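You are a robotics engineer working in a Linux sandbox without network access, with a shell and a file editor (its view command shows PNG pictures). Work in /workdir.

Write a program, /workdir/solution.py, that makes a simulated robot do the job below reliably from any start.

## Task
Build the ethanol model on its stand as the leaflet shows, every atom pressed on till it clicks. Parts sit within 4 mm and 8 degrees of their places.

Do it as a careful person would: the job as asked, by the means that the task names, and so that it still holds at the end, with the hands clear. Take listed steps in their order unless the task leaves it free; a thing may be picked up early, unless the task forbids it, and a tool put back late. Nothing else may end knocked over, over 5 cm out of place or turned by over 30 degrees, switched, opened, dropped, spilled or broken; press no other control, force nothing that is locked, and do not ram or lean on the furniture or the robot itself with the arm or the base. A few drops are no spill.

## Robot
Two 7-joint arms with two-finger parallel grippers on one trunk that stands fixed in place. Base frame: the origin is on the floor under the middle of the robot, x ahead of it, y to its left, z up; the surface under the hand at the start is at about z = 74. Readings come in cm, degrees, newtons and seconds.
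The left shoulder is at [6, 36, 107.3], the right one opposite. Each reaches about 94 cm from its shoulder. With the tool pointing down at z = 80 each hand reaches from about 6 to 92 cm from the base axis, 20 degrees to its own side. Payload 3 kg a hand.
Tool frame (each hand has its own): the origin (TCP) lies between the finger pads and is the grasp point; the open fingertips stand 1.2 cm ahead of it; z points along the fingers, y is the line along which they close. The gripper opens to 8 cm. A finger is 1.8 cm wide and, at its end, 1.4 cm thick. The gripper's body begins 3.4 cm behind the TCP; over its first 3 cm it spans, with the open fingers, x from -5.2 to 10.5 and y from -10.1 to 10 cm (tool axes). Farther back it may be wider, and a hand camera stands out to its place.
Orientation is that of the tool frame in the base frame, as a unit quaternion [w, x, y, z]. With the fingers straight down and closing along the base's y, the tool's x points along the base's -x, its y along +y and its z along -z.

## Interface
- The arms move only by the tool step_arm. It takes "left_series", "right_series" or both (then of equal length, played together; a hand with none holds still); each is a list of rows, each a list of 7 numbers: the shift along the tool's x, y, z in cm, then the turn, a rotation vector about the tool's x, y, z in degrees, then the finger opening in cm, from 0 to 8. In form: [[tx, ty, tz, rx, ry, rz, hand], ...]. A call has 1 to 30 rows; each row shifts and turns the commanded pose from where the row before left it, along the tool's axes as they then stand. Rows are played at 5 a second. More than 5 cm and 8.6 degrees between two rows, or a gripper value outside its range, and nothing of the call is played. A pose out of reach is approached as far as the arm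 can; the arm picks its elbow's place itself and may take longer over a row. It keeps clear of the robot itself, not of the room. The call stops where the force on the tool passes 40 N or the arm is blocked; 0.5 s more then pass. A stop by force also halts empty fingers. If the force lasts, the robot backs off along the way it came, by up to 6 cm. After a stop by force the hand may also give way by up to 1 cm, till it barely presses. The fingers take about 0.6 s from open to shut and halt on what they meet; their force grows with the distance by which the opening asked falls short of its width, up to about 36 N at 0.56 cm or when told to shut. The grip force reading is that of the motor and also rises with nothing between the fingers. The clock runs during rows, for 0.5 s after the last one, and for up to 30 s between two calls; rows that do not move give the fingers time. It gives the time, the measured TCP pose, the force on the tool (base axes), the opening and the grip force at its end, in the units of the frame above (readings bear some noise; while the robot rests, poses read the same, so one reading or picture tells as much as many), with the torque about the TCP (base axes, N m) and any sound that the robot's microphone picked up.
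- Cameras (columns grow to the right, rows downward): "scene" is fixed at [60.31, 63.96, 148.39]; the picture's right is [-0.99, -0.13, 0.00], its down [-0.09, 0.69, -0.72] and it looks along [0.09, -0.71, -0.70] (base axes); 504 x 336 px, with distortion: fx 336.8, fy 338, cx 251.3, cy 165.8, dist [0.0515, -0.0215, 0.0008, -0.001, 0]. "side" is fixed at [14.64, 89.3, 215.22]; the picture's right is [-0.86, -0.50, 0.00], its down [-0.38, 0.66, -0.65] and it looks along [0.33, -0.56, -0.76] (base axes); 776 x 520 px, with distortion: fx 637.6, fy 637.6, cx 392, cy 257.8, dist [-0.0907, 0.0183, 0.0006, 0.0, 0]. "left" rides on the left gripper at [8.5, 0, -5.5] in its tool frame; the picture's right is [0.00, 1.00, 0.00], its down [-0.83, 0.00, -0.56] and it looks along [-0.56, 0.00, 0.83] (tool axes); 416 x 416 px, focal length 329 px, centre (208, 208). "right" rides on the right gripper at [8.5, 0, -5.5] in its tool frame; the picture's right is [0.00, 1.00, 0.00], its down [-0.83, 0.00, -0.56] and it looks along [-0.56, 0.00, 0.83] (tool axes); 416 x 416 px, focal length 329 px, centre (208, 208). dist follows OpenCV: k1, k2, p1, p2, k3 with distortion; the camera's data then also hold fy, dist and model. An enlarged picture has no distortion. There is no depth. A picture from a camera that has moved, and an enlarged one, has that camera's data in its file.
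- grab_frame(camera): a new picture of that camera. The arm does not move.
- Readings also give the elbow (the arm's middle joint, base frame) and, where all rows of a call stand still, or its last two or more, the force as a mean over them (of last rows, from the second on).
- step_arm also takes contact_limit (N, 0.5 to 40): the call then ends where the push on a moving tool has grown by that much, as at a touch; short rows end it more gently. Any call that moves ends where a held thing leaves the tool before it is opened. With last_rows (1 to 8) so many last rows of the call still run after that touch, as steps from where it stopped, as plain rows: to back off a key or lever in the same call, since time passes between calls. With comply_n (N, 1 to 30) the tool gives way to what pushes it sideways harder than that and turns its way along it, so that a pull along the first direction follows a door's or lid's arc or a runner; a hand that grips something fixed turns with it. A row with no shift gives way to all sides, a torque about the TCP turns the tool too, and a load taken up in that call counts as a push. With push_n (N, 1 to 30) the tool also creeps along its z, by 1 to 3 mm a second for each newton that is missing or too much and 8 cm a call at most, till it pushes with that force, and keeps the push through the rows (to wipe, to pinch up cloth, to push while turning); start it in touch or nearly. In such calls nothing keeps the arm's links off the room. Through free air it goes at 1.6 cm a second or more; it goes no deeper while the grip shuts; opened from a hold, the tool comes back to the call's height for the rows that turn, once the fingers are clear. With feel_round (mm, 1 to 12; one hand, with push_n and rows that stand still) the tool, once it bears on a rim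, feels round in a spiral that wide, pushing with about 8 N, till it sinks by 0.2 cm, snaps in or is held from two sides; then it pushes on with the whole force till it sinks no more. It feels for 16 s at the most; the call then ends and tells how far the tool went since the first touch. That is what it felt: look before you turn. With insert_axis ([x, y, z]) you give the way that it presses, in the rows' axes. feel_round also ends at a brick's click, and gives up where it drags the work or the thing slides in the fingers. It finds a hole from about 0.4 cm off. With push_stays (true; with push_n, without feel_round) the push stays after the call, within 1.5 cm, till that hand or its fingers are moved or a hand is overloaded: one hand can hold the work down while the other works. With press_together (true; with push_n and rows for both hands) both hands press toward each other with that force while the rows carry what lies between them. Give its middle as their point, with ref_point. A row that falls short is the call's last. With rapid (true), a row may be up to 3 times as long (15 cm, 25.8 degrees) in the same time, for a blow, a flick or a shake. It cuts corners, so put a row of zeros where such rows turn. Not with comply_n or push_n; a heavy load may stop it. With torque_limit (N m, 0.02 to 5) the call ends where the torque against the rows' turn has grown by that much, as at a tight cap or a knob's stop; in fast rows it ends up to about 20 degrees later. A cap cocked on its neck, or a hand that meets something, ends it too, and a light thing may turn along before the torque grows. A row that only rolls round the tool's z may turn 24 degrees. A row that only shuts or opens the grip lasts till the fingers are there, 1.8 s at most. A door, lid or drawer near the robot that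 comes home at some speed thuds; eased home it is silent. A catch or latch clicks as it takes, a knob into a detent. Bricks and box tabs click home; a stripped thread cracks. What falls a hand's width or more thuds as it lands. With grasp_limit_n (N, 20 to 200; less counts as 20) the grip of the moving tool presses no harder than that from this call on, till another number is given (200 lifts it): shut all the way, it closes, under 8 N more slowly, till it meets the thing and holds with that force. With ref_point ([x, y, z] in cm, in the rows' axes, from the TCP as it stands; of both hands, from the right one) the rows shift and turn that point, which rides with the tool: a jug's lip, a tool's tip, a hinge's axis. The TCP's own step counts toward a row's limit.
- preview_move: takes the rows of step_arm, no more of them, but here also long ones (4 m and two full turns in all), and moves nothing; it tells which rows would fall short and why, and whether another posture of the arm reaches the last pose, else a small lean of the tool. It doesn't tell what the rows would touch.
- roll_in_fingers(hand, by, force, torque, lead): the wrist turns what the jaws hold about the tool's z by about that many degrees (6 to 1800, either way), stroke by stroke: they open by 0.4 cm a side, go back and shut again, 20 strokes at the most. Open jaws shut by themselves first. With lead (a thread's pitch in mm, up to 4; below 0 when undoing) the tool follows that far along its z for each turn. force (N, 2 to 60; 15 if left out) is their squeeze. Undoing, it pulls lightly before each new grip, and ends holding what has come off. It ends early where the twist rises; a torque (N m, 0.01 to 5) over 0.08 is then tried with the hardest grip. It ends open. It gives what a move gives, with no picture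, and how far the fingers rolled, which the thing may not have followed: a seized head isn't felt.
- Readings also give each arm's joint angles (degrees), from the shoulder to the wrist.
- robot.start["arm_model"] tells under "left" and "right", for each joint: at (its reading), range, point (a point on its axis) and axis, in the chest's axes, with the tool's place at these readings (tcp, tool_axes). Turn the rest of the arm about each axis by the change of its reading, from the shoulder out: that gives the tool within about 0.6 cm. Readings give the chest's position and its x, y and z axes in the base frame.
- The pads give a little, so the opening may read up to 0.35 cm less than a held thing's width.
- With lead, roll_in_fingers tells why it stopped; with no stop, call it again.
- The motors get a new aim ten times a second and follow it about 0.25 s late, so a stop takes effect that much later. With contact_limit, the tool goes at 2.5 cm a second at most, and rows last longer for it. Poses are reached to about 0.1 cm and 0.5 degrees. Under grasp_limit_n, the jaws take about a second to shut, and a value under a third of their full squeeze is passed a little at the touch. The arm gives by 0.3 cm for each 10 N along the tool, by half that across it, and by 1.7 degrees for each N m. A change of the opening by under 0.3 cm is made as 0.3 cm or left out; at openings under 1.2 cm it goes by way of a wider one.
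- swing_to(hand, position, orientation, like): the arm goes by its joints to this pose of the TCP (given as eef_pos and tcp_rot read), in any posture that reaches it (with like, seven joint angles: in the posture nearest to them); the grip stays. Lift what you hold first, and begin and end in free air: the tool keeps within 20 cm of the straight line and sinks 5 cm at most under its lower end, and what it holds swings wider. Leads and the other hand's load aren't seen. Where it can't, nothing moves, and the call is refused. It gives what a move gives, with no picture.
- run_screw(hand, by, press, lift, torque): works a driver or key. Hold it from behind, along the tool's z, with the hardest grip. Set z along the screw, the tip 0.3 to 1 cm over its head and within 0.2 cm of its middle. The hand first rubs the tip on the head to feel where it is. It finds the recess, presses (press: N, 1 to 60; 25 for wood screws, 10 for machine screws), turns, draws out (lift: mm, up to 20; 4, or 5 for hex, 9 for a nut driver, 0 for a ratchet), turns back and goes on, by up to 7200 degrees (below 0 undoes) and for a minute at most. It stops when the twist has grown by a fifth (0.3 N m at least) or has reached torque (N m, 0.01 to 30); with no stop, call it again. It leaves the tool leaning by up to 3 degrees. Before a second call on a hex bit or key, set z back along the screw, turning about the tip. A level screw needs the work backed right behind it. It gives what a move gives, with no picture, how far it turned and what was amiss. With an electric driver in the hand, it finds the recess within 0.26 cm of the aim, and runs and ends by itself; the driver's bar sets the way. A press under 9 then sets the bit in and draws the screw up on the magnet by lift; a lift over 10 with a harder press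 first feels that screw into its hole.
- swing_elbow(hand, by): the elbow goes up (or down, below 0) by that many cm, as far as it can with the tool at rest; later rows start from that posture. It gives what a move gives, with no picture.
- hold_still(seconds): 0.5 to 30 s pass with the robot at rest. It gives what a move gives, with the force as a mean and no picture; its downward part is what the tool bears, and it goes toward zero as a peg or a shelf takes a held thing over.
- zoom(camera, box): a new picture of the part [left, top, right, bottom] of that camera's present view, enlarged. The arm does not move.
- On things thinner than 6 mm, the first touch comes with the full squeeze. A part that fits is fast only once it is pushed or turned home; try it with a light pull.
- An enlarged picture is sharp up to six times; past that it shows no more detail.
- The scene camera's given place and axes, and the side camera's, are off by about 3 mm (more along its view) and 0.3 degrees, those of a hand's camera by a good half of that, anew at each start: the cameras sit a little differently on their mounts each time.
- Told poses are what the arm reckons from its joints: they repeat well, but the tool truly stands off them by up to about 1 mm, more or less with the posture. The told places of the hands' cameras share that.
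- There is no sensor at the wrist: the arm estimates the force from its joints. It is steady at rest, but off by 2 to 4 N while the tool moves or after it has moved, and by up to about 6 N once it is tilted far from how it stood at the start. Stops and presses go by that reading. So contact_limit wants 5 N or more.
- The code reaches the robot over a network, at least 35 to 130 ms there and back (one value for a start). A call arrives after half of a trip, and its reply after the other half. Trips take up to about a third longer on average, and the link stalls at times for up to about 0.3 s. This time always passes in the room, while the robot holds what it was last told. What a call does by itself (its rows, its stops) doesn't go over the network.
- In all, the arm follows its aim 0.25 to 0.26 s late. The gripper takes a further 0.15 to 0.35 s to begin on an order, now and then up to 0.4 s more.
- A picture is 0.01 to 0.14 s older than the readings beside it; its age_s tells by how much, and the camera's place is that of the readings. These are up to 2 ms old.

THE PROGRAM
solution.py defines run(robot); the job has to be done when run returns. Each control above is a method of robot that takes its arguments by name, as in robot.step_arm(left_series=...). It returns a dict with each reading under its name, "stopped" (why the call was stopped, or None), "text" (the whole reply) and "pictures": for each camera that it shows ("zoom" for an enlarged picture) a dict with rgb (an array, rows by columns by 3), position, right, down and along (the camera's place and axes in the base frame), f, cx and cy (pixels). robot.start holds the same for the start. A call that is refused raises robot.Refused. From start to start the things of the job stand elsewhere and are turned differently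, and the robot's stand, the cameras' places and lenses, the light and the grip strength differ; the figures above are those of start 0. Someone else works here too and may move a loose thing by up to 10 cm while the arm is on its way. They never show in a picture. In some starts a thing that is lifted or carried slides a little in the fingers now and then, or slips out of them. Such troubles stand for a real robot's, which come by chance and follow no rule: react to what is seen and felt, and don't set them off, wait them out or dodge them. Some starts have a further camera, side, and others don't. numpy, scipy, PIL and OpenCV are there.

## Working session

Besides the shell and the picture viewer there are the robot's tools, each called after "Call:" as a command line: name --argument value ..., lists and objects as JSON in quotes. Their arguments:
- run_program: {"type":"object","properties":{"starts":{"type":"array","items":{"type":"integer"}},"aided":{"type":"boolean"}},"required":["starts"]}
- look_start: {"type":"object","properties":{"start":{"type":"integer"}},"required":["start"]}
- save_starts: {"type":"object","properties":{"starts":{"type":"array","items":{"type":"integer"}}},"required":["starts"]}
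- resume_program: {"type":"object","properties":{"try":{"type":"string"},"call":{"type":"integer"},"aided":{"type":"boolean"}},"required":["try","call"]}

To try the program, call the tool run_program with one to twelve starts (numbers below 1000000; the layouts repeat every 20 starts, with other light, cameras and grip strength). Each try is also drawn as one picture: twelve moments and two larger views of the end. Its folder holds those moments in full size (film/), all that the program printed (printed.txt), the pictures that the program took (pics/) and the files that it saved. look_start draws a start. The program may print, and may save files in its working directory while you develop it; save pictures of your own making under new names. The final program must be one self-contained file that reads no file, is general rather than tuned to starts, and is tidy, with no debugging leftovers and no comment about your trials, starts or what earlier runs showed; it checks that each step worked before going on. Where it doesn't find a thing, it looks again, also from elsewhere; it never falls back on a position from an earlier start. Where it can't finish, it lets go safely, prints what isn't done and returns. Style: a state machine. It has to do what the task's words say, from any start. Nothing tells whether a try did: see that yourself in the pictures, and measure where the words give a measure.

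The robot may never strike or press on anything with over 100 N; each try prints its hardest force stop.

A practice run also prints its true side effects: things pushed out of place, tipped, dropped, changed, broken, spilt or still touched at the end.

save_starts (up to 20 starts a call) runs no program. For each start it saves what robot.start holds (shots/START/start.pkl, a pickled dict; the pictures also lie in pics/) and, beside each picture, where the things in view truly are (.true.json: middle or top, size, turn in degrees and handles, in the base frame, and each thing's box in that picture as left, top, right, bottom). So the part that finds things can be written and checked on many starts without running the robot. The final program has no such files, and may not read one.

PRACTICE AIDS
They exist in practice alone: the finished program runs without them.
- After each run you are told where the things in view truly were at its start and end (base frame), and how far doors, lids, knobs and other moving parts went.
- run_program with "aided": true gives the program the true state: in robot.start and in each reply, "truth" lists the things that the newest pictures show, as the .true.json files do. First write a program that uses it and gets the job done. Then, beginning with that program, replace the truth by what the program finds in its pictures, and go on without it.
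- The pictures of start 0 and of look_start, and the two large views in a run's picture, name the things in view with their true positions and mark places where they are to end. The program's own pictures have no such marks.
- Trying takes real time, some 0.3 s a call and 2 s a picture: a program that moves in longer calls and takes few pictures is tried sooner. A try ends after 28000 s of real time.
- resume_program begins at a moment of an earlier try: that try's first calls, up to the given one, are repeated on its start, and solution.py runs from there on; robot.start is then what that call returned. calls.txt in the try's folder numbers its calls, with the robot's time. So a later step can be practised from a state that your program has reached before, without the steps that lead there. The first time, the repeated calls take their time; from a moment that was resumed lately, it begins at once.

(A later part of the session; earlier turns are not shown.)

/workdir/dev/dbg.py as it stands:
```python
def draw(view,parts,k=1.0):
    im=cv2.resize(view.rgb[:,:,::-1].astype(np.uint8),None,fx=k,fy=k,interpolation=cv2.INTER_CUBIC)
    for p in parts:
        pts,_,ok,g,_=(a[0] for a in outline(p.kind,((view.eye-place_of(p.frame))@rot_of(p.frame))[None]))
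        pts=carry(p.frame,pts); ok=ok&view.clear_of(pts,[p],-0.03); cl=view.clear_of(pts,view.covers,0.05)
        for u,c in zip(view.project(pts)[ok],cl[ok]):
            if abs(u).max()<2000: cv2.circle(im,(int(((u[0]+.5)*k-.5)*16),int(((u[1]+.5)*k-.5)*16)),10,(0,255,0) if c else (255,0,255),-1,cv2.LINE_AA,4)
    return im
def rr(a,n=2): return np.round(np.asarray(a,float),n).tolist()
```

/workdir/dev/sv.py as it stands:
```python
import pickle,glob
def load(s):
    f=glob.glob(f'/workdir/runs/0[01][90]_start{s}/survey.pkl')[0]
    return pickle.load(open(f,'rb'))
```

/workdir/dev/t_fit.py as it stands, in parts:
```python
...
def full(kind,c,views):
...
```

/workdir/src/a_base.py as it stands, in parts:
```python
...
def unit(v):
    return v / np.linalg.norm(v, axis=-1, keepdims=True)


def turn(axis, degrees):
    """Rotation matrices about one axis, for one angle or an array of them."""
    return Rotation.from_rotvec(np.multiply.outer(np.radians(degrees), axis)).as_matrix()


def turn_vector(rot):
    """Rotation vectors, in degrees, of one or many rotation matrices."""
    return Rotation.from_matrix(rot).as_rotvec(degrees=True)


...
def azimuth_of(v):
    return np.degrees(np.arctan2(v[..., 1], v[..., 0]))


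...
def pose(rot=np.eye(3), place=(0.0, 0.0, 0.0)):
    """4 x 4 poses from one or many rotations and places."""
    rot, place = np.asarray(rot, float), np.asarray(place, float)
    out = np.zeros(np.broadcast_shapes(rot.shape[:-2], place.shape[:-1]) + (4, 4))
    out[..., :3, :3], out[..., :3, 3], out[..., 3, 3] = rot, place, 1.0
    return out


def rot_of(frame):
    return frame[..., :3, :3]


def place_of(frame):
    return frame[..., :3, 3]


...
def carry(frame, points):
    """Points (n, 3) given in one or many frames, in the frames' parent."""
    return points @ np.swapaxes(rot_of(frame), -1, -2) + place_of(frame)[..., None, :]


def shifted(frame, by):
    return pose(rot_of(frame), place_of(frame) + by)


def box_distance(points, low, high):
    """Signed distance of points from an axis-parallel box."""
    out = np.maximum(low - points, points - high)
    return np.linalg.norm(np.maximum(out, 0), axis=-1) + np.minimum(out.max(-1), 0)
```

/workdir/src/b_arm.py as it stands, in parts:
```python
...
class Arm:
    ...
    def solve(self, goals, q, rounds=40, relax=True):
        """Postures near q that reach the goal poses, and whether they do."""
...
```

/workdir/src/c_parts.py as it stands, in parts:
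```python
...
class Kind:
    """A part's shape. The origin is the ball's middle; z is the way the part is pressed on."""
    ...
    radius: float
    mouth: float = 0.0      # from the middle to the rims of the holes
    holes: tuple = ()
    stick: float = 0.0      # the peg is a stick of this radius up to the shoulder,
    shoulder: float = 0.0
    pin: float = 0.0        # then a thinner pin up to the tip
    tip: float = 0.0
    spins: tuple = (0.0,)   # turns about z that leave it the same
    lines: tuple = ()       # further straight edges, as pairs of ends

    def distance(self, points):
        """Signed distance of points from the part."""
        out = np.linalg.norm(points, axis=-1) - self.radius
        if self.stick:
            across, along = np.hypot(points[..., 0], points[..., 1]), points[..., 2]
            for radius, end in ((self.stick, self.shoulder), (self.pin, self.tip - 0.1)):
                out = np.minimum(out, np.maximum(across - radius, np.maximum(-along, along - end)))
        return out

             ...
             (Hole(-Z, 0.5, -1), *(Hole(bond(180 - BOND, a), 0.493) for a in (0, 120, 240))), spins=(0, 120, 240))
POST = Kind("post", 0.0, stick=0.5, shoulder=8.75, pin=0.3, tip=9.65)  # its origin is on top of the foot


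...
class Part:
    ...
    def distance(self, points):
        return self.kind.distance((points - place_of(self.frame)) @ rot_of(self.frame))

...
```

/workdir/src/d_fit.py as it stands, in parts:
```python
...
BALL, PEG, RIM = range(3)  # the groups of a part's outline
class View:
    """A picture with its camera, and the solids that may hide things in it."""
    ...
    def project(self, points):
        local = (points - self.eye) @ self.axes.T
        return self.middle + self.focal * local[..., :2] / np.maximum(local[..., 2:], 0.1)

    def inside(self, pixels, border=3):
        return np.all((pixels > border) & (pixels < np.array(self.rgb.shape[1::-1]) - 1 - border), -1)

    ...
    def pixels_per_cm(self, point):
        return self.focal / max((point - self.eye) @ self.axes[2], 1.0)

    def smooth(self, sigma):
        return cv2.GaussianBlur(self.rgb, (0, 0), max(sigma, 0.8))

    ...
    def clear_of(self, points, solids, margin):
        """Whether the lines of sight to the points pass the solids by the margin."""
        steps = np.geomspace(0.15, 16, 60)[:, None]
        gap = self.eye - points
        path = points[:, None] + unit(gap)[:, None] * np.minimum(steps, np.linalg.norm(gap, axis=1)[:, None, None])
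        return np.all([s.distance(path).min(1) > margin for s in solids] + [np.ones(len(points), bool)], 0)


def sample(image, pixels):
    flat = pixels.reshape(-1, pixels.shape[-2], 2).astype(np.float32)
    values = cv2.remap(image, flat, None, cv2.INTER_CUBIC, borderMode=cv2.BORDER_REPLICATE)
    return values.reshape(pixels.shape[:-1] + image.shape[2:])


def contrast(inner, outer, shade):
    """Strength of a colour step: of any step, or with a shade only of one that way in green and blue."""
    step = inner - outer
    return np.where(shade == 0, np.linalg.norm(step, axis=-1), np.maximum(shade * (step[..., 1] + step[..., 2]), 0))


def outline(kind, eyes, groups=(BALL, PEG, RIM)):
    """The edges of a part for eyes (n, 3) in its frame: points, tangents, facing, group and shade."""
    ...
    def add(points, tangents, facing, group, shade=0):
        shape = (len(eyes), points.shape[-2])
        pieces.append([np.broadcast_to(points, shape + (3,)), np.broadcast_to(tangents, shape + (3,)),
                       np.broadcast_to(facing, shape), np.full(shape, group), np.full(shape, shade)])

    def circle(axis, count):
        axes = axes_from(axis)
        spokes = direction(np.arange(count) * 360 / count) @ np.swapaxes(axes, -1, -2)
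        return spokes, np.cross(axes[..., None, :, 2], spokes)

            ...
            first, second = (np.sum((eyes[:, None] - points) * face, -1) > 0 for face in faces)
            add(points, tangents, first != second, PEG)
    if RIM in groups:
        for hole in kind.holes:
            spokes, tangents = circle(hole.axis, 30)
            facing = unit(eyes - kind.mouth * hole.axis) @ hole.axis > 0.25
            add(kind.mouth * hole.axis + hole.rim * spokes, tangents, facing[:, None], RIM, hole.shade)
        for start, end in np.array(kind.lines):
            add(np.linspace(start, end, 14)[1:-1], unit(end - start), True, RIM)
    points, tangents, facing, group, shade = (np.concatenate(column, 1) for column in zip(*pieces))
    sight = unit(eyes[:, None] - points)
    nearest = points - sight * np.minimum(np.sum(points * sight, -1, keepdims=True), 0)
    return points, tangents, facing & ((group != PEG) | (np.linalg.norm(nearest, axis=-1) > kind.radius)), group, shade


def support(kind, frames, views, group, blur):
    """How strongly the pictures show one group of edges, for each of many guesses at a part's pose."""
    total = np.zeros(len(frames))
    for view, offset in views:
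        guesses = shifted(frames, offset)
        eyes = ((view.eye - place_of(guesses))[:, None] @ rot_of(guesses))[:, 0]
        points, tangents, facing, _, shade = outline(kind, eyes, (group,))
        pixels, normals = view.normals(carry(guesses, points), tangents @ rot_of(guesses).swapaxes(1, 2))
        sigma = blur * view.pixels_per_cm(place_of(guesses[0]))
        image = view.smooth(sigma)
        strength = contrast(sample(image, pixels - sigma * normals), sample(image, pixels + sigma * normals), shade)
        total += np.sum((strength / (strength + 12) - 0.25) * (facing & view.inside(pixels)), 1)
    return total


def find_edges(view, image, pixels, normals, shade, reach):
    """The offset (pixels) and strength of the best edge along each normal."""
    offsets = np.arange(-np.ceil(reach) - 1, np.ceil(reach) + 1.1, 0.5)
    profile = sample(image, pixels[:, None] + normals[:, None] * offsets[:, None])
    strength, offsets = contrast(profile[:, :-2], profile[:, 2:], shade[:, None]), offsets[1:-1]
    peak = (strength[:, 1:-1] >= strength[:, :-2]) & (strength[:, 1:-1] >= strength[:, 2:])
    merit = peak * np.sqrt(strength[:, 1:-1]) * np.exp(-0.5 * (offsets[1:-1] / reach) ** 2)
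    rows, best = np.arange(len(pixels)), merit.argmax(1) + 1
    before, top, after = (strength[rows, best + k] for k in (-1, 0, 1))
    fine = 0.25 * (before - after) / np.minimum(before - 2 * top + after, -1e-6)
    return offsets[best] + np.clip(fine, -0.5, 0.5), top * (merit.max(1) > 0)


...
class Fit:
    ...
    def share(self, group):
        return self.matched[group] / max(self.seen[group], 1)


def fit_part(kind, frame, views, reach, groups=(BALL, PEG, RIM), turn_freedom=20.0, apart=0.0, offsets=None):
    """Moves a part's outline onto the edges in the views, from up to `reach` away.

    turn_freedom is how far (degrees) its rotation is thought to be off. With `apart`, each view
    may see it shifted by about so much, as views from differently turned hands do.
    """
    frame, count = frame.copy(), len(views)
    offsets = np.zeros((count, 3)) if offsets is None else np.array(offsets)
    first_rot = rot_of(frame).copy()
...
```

View /workdir/dev/t.png

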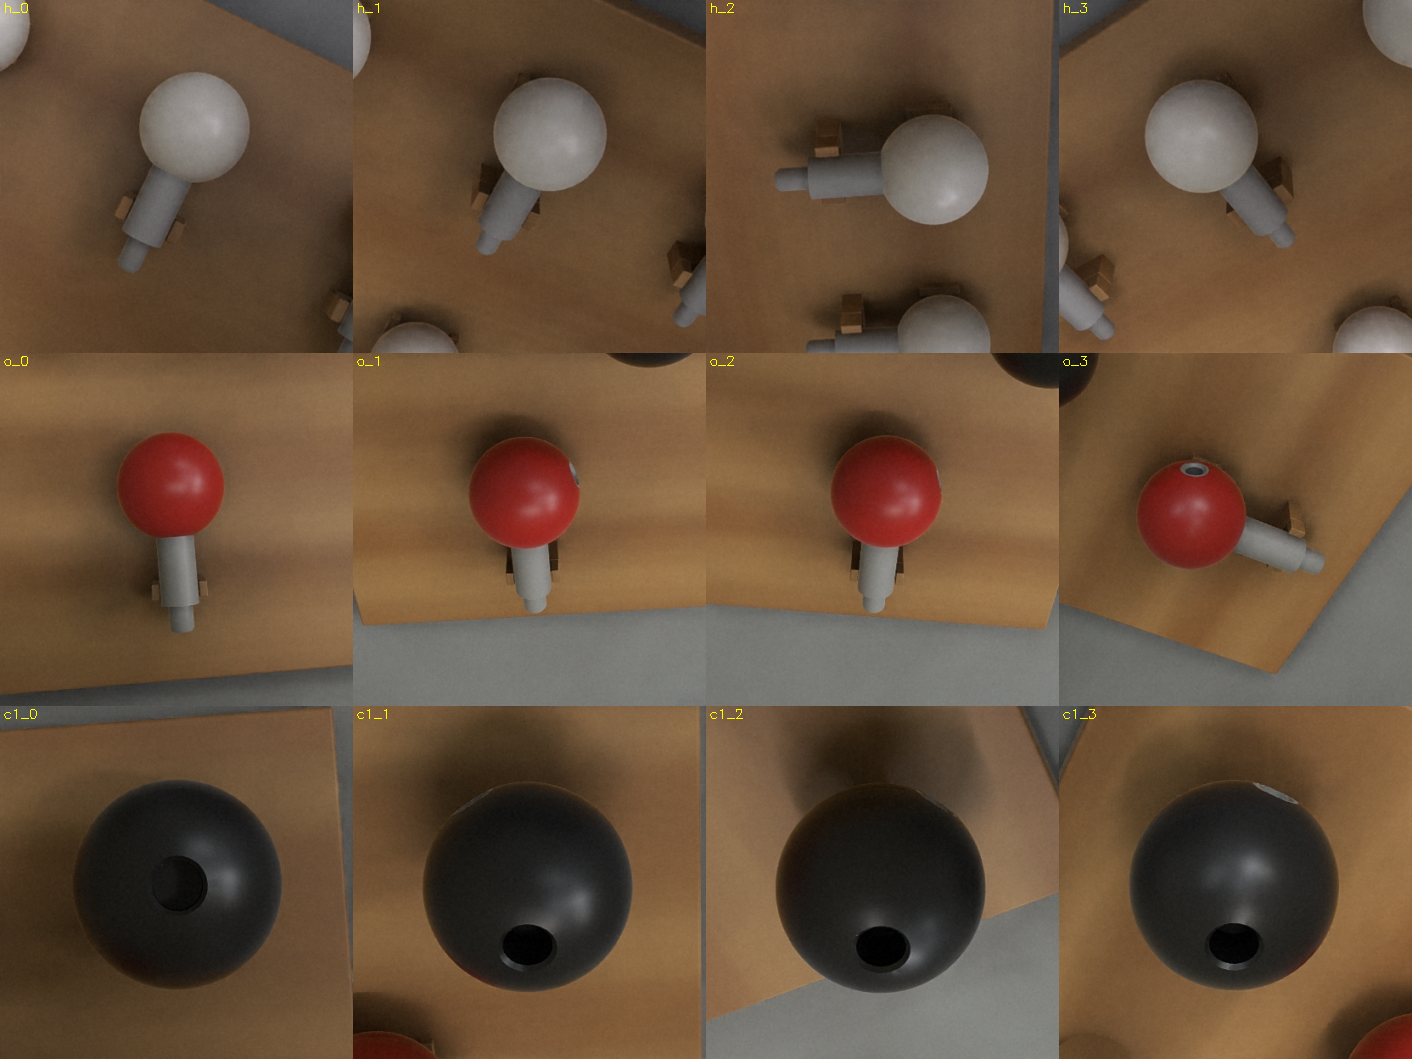

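```bash
cd /workdir; python3 - <<'EOF'
import sys,pickle,json,glob; sys.path.insert(0,'dev')
for f in ('src/a_base.py','src/c_parts.py','src/d_fit.py','dev/dbg.py'): exec(open(f).read())
from sv import load
L={}
for s in range(20):
    for f in glob.glob(f'shots/{s}/pics/*.true.json'):
        d=json.load(open(f)); d=d if isinstance(d,list) else d.get('things',d)
        for t in d:
            if 'leaf' in t['name']: L[s]=t
print({s:(t['centre'],t['yaw']) for s,t in L.items()}); print(t.keys(), L[3])
ims=[]
for s in (3,5,16,8):
    pics,S,_=load(s); t=L[s]; F=pose(turn(Z,t['yaw']+90),[*t['centre'][:2],74])
    for k in (0,1):
        v=View(pics[k][0]); im=cv2.resize(pics[k][0]['rgb'][...,::-1],None,fx=1,fy=1)
        c=carry(F,np.array([(-9.65,-21,.2),(-9.65,21,.2),(3.8,21,26.5),(3.8,-21,26.5),(9.65,21,0),(9.65,-21,0)]))
        for p in v.project(c): cv2.circle(im,tuple(int(a) for a in p),3,(0,0,255),-1)
        ims.append(im)
cv2.imwrite('dev/t.png',np.vstack([np.hstack(ims[:4]),np.hstack(ims[4:])]))
EOF
```

```text
{3: ([70.7, -7.2, 87.3], -98.0), 5: ([71.0, 2.3, 87.3], -81.0), 6: ([80.7, -14.7, 87.3], -81.0), 8: ([74.9, -9.8, 87.3], -93.0), 10: ([83.1, -13.3, 87.3], -96.0), 15: ([75.0, -20.7, 87.3], -80.0), 16: ([74.6, -19.8, 87.3], -82.0)}
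dict_keys(['name', 'centre', 'size', 'yaw', 'tilt', 'foot_top_z']) {'name': 'leaflet', 'centre': [70.7, -7.2, 87.3], 'size': [42.0, 19.3, 26.5], 'yaw': -98.0, 'tilt': 0, 'foot_top_z': [74.0, 100.5], 'box': [0, 72, 202, 345]}
```

View /workdir/dev/t.png

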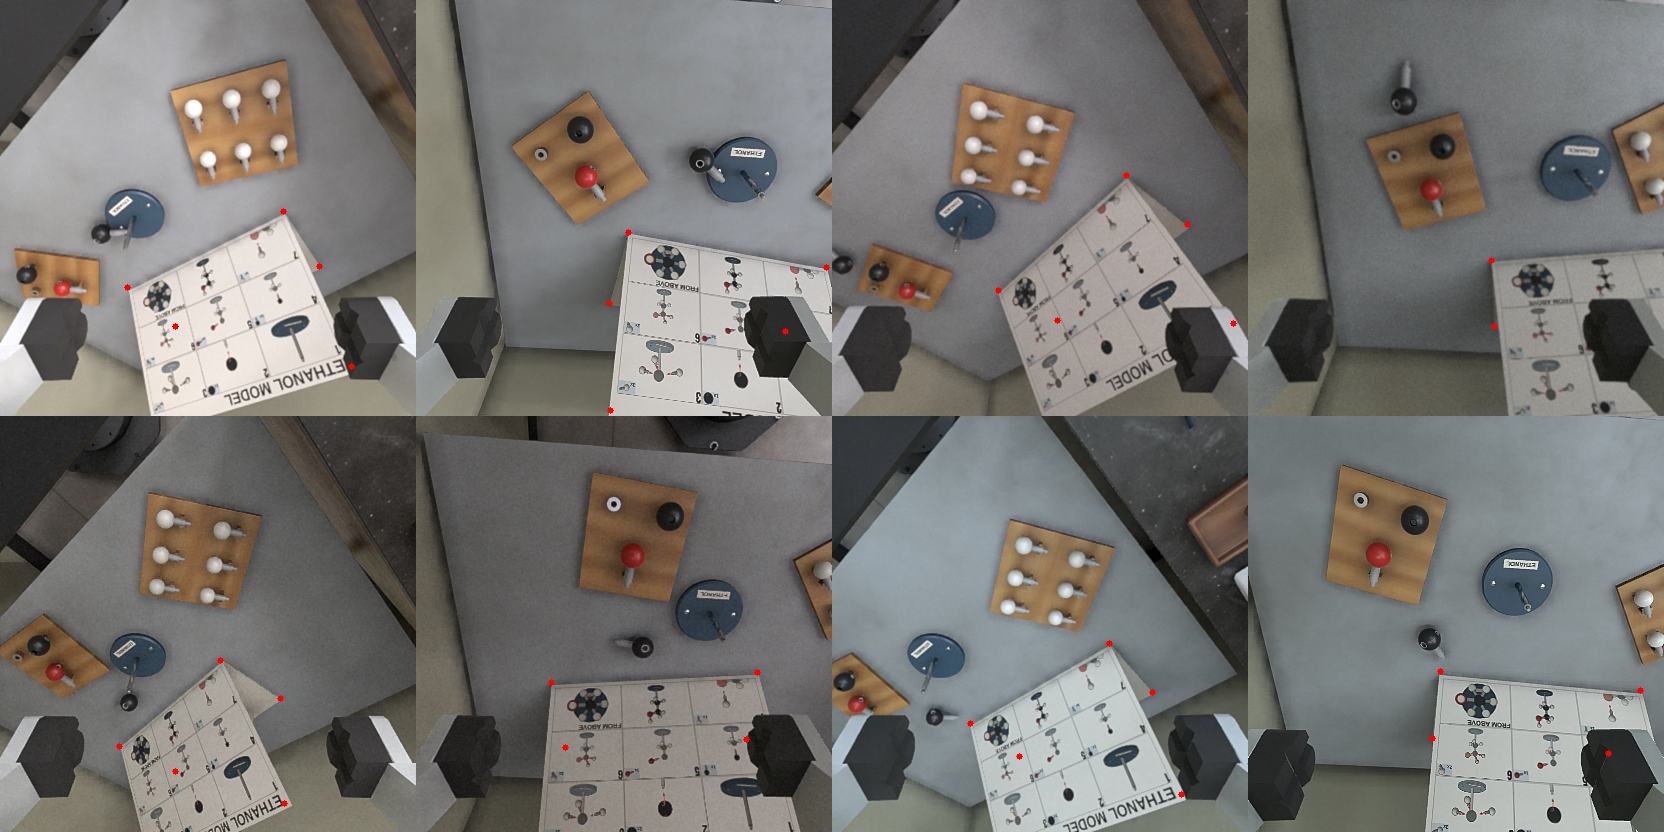

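```bash
cd /workdir; python3 - <<'EOF'
import re
p='src/c_parts.py'; s=open(p).read()
s=s.replace('''    lines: tuple = ()       # further straight edges, as pairs of ends
''','''    lines: tuple = ()       # straight edges, as pairs of ends
    line_shade: int = 0     # +1 where the left of these edges is the paler side
''')
s=s.replace('''POST = Kind("post", 0.0, stick=0.5, shoulder=8.75, pin=0.3, tip=9.65)  # its origin is on top of the foot
''','''

def border(corners):
    return tuple(zip(corners, np.roll(corners, -1, 0)))


def rectangle(x, y, middle=(0.0, 0.0, 0.0)):
    return np.array([(-x, -y, 0), (x, -y, 0), (x, y, 0), (-x, y, 0)]) / 2 + middle


# The stand's origin is on top of its foot, with the label toward -x.
TABLE_TOP, BOARD_TOP, FOOT_TOP = 74.0, 75.0, 75.25
SEAT = 10.75  # from there up to the middle of the first carbon
POST = Kind("post", 0.0, stick=0.5, shoulder=8.75, pin=0.3, tip=9.65)
FOOT = Kind("foot", 0.0, stick=6.0, shoulder=FOOT_TOP - TABLE_TOP)
LABEL = Kind("label", 0.0, lines=border(rectangle(1.4, 5.6, (-3.6, 0, 0))), line_shade=1)
TABLE = Kind("table", 0.0, lines=border(rectangle(74, 92)))
LEAFLET = Kind("leaflet", 0.0, line_shade=1,
               lines=border(np.array([(0, -21, 0.2), (13.4, -21, 26.5), (13.4, 21, 26.5), (0, 21, 0.2)])))


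def fingertips(opening):
    """The sharp edges of the fingertips that the hand's own camera sees, in the tool frame."""
    edges = np.array([[(0.88, 0.15, 0.941), (0.88, 0.9, 0.941)], [(0.88, 0.906, 0.8), (0.88, 0.906, -0.5)],
                      [(0.6, 0.81, -0.543), (-0.6, 0.81, -0.543)], [(-0.872, 0.1, -0.543), (-0.872, 0.8, -0.543)]])
    edges = edges + Y * opening / 2
    return Kind("fingertips", 0.0, lines=tuple(np.r_[edges, edges * (1, -1, 1)]))
''')
s=s.replace('''    def distance(self, points):
        return box_distance((points - place_of(self.frame)) @ rot_of(self.frame), self.low, self.high)
''','''    def distance(self, points):
        return box_distance((points - place_of(self.frame)) @ rot_of(self.frame), self.low, self.high)

    def corners(self):
        return carry(self.frame, grid(*zip(self.low, self.high)))
''')
open(p,'w').write(s)
p='src/a_base.py'; s=open(p).read()
s=s.replace('''def box_distance(''','''def grid(*ranges):
    """Every combination of the ranges' values, one to a row."""
    return np.stack(np.meshgrid(*ranges, indexing="ij"), -1).reshape(-1, len(ranges))


def level_poses(xs, ys, yaws):
    x, y, yaw = grid(xs, ys, yaws).T
    return pose(turn(Z, yaw), np.c_[x, y, 0 * x])


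def box_distance(''')
open(p,'w').write(s)

p='src/d_fit.py'; s=open(p).read()
s=s.replace('''            add(np.linspace(start, end, 14)[1:-1], unit(end - start), True, RIM)''','''            add(np.linspace(start, end, 14)[1:-1], unit(end - start), True, RIM, kind.line_shade)''')
a=s.index('def support('); b=s.index('def find_edges')
s=s[:a]+'''def support(kind, frames, views, group, blur, offsets=None):
    """How strongly the pictures show one group of edges, for each of many guesses at a part's pose."""
    total = np.zeros(len(frames))
    for view, offset in zip(views, np.zeros((len(views), 3)) if offsets is None else offsets):
        sigma = max(blur * view.pixels_per_cm(place_of(frames).mean(0)), 0.8)
        image = view.smooth(sigma)
        for first in range(0, len(frames), 2000):
            guesses = shifted(frames[first:first + 2000], offset)
            eyes = ((view.eye - place_of(guesses))[:, None] @ rot_of(guesses))[:, 0]
            points, tangents, facing, _, shade = outline(kind, eyes, (group,))
            pixels, normals = view.normals(carry(guesses, points), tangents @ rot_of(guesses).swapaxes(1, 2))
            strength = contrast(sample(image, pixels - sigma * normals), sample(image, pixels + sigma * normals), shade)
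            total[first:first + 2000] += np.sum((strength / (strength + 12) - 0.25) * (facing & view.inside(pixels)), 1)
    return total


def best_guess(kind, frames, views, group, blur, offsets=None):
    return frames[support(kind, frames, views, group, blur, offsets).argmax()]


'''+s[b:]
a=s.index('def fit_part(')
s=s[:a]+'''def fit_part(kind, frame, views, reach, groups=(BALL, PEG, RIM), freedom=(2.0, 20.0), apart=0.0, offsets=None):
    """Moves a part's outline onto the edges in the views, from up to `reach` away.

    freedom is how far its place (cm) and its rotation (degrees) are thought to be off. With `apart`,
    each view may see it shifted by about so much, as views from differently turned hands do.
    """
    first, count = frame, len(views)
    offsets = np.zeros((count, 3)) if offsets is None else np.array(offsets)
    swell = 0.0  # blur and shading make a ball look a little larger or smaller than it is
    spread = np.r_[np.full(3, np.radians(freedom[1])), np.full(3, freedom[0]), 0.012,
                   np.full(3 * count - 3, max(apart, 1e-3)), np.full(3, 1e-3)]
    for search in np.r_[np.geomspace(max(reach, 0.06), 0.06, 7), 0.06, 0.06]:
        normal = np.diag(spread ** -2)
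        gradient = -normal @ np.r_[np.radians(turn_vector(rot_of(frame) @ rot_of(first).T)),
                                   place_of(frame) - place_of(first), swell, offsets.ravel()]
        seen, matched = np.zeros(3), np.zeros(3)
        for i, view in enumerate(views):
            part = Part(kind, shifted(frame, offsets[i]))
            middle, rot = place_of(part.frame), rot_of(part.frame)
            eye = ((view.eye - middle) @ rot)[None]
            points, tangents, ok, group, shade = (a[0] for a in outline(kind, eye, groups))
            points, tangents = carry(part.frame, points), tangents @ rot.T
            ok = ok & view.inside(view.project(points))
            ok &= view.clear_of(points, [part], -0.03) & view.clear_of(points, view.covers, 0.05)
            if not ok.any():
                continue
            points, tangents, group, shade = points[ok], tangents[ok], group[ok], shade[ok]
            outward = unit(points - middle) * (group == BALL)[:, None]
            points = points + swell * outward
            pixels, normals = view.normals(points, tangents)
            scale = view.pixels_per_cm(middle)
            image = view.smooth(max(1.0, 0.12 * search * scale))
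            found, strength = find_edges(view, image, pixels, normals, shade, max(search * scale, 2.0))
            slope = np.stack([np.sum((view.project(points + 1e-3 * a) - pixels) * normals, 1) for a in np.eye(3)], 1) * 1e3
            rows = np.zeros((len(points), len(spread)))
            rows[:, :3] = np.cross(points - middle, slope) * (group != BALL)[:, None]
            rows[:, 3:6] = rows[:, 7 + 3 * i:10 + 3 * i] = slope
            rows[:, 6] = np.sum(slope * outward, 1)
            noise = max(0.6, 0.2 * search * scale)
            weight = strength ** 2 / (strength ** 2 + 3.0 ** 2) / (noise ** 2 + found ** 2) / 4
            normal += rows.T @ (rows * weight[:, None])
            gradient += rows.T @ (weight * found)
            seen += np.bincount(group, minlength=3)
            matched += np.bincount(group, (np.abs(found) < max(1.0, 0.025 * scale)) & (strength > 1.5), 3)
        step = np.linalg.solve(normal, gradient)
        frame = pose(Rotation.from_rotvec(step[:3]).as_matrix() @ rot_of(frame), place_of(frame) + step[3:6])
        swell += step[6]
        offsets += step[7:].reshape(-1, 3)
    return Fit(frame, list(offsets), seen, matched)
'''
s=s.replace('find_edges(view, image,','find_edges(image,')
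open(p,'w').write(s)
EOF
cat > dev/t_sv.py <<'EOF'
import sys,pickle,time; sys.path.insert(0,'dev')
for f in ('src/a_base.py','src/c_parts.py','src/d_fit.py','dev/dbg.py'): exec(open(f).read())
from sv import load
for s in range(20):
    pics,S,truth=load(s); views=[View(p[0]) for p in pics[2:]]
    t0=time.time()
    st=best_guess(LABEL,pose(place=S)@level_poses(np.arange(-1.2,1.3,.3),np.arange(-1.2,1.3,.3),np.arange(0,360,6)),views,RIM,.2)
    f=fit_part(LABEL,st,views,.4,freedom=(.5,2),apart=.2); st=f.frame
    base=pose(turn(Z,azimuth_of(st[:3,0])),[*st[:2,3],74])
    tb=best_guess(TABLE,base@level_poses(np.arange(4,18,.7),np.arange(-7,7,.7),np.arange(-6,6.1,1)),views,RIM,.5)
    t1=time.time()
    G=tb@level_poses(np.arange(-12,25,1.5),np.arange(-30,30.1,1.5),np.arange(-42,43,3))
    sc=support(LEAFLET,G,views,RIM,1.); lf=G[sc.argmax()]
    g=fit_part(LEAFLET,lf,views,1.5,freedom=(1,2),apart=.3)
    print(s,rr(st[:3,3],1),rr(azimuth_of(st[:3,0]),1),rr(f.share(RIM)),'table',rr(tb[:2,3]-st[:2,3],1),rr(azimuth_of(tb[:3,0]),1),'leaf',rr(carry(g.frame,np.array([[9.65,0,0]]))[0],1),rr(azimuth_of(g.frame[:3,0])-90,1),rr(sc.max(),1),rr(g.share(RIM)),rr([t1-t0,time.time()-t1],1))
EOF
python3 dev/t_sv.py
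```

```text
0 [74.0, -8.2, 75.3] -0.0 1.0 table [11.7, -0.0] -0.0 leaf [106.3, -9.9, 74.0] -91.7 32.5 0.98 [0.3, 0.7]
1 [49.0, -17.8, 75.2] -0.1 1.0 table [12.4, 0.7] 0.9 leaf [78.4, -26.1, 73.3] -87.4 22.9 0.58 [0.3, 0.7]
2 [54.1, -8.1, 75.2] -0.1 1.0 table [12.4, -0.0] -0.1 leaf [84.8, 5.2, 73.8] -81.4 18.2 0.43 [0.3, 0.7]
3 [44.0, -8.1, 75.2] -0.1 1.0 table [12.4, -0.7] -0.1 leaf [70.9, -7.3, 73.8] -98.0 23.8 0.85 [0.3, 0.8]
4 [53.9, -7.9, 75.3] -0.1 1.0 table [12.4, -0.0] -0.1 leaf [89.4, -2.7, 73.9] -100.4 28.5 0.59 [0.3, 0.8]
5 [43.9, -8.0, 75.4] -0.1 1.0 table [11.7, -0.0] -0.1 leaf [72.5, 1.8, 73.4] -84.7 20.4 0.51 [0.3, 0.8]
6 [49.1, -13.1, 75.1] 0.2 1.0 table [11.7, 0.7] 0.2 leaf [82.1, -15.2, 73.5] -83.7 21.1 0.59 [0.3, 0.7]
7 [49.0, -12.6, 75.6] -0.1 1.0 table [12.4, -0.7] -0.1 leaf [82.8, -3.4, 73.5] -106.2 21.0 0.63 [0.3, 0.7]
8 [44.2, -18.0, 75.3] -0.2 1.0 table [11.7, -0.0] -0.2 leaf [76.0, -10.4, 73.4] -95.1 22.6 0.69 [0.3, 0.8]
9 [48.9, -13.0, 75.2] -0.2 1.0 table [12.4, 1.4] -0.2 leaf [84.2, -12.2, 73.4] -102.8 20.3 0.47 [0.3, 0.8]
10 [49.0, -7.7, 75.5] -0.1 0.98 table [12.4, -0.7] -0.1 leaf [84.4, -13.7, 73.7] -100.7 27.0 0.56 [0.3, 0.8]
11 [53.9, -8.0, 75.2] -0.0 0.98 table [11.7, -0.0] -0.0 leaf [89.8, 0.8, 73.7] -97.6 23.7 0.63 [0.3, 0.8]
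12 [49.3, -8.1, 75.0] -0.2 0.81 table [11.7, 0.7] 0.8 leaf [83.5, -0.8, 74.1] -95.7 24.7 0.52 [0.3, 0.8]
13 [44.2, -18.2, 75.2] 0.1 1.0 table [11.7, 0.0] 0.1 leaf [77.1, -26.9, 74.2] -92.8 15.9 0.75 [0.3, 0.8]
14 [43.9, -17.9, 75.5] -0.2 1.0 table [12.4, 1.4] -0.2 leaf [75.0, -12.6, 73.9] -92.2 22.9 0.91 [0.3, 0.8]
15 [43.7, -7.8, 75.5] -0.0 1.0 table [12.4, 0.7] -0.0 leaf [77.2, -19.1, 73.8] -72.8 18.2 0.52 [0.3, 0.8]
16 [49.1, -12.9, 75.2] 0.0 1.0 table [11.7, 0.7] 0.0 leaf [76.3, -20.3, 73.1] -85.6 23.9 0.58 [0.3, 0.8]
17 [64.0, -7.9, 75.5] -0.0 1.0 table [11.7, -0.0] 1.0 leaf [98.5, -3.7, 73.4] -96.9 31.4 0.67 [0.3, 0.8]
18 [69.1, -12.8, 75.4] 0.0 1.0 table [11.7, 0.0] 0.0 leaf [89.4, -17.1, 74.0] -85.2 30.5 0.85 [0.3, 0.8]
19 [63.9, -8.1, 75.3] -0.4 0.96 table [11.7, 0.6] 0.6 leaf [98.5, 3.3, 74.0] -97.2 20.0 0.3 [0.3, 0.8]
```

```bash
cd /workdir; cat > dev/t2.py <<'EOF'
import sys,pickle,time; sys.path.insert(0,'dev')
for f in ('src/a_base.py','src/c_parts.py','src/d_fit.py','dev/dbg.py'): exec(open(f).read())
from sv import load
ims=[]
for s in (2,15,5,19):
    pics,S,truth=load(s); views=[View(p[0]) for p in pics[2:]]
    tb=pose(place=[S[0]+12,S[1],74])
    G=tb@level_poses(np.arange(-12,25,1.5),np.arange(-30,30.1,1.5),np.arange(-42,43,3))
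    sc=support(LEAFLET,G,views,RIM,1.); lf=G[sc.argmax()]
    for v in views: ims.append(draw(v,[Part(LEAFLET,lf),Part(TABLE,tb)]))
cv2.imwrite('dev/t.png',np.vstack([np.hstack(ims[:4]),np.hstack(ims[4:])]))
EOF
python3 dev/t2.py
```

```text
(no output)
```

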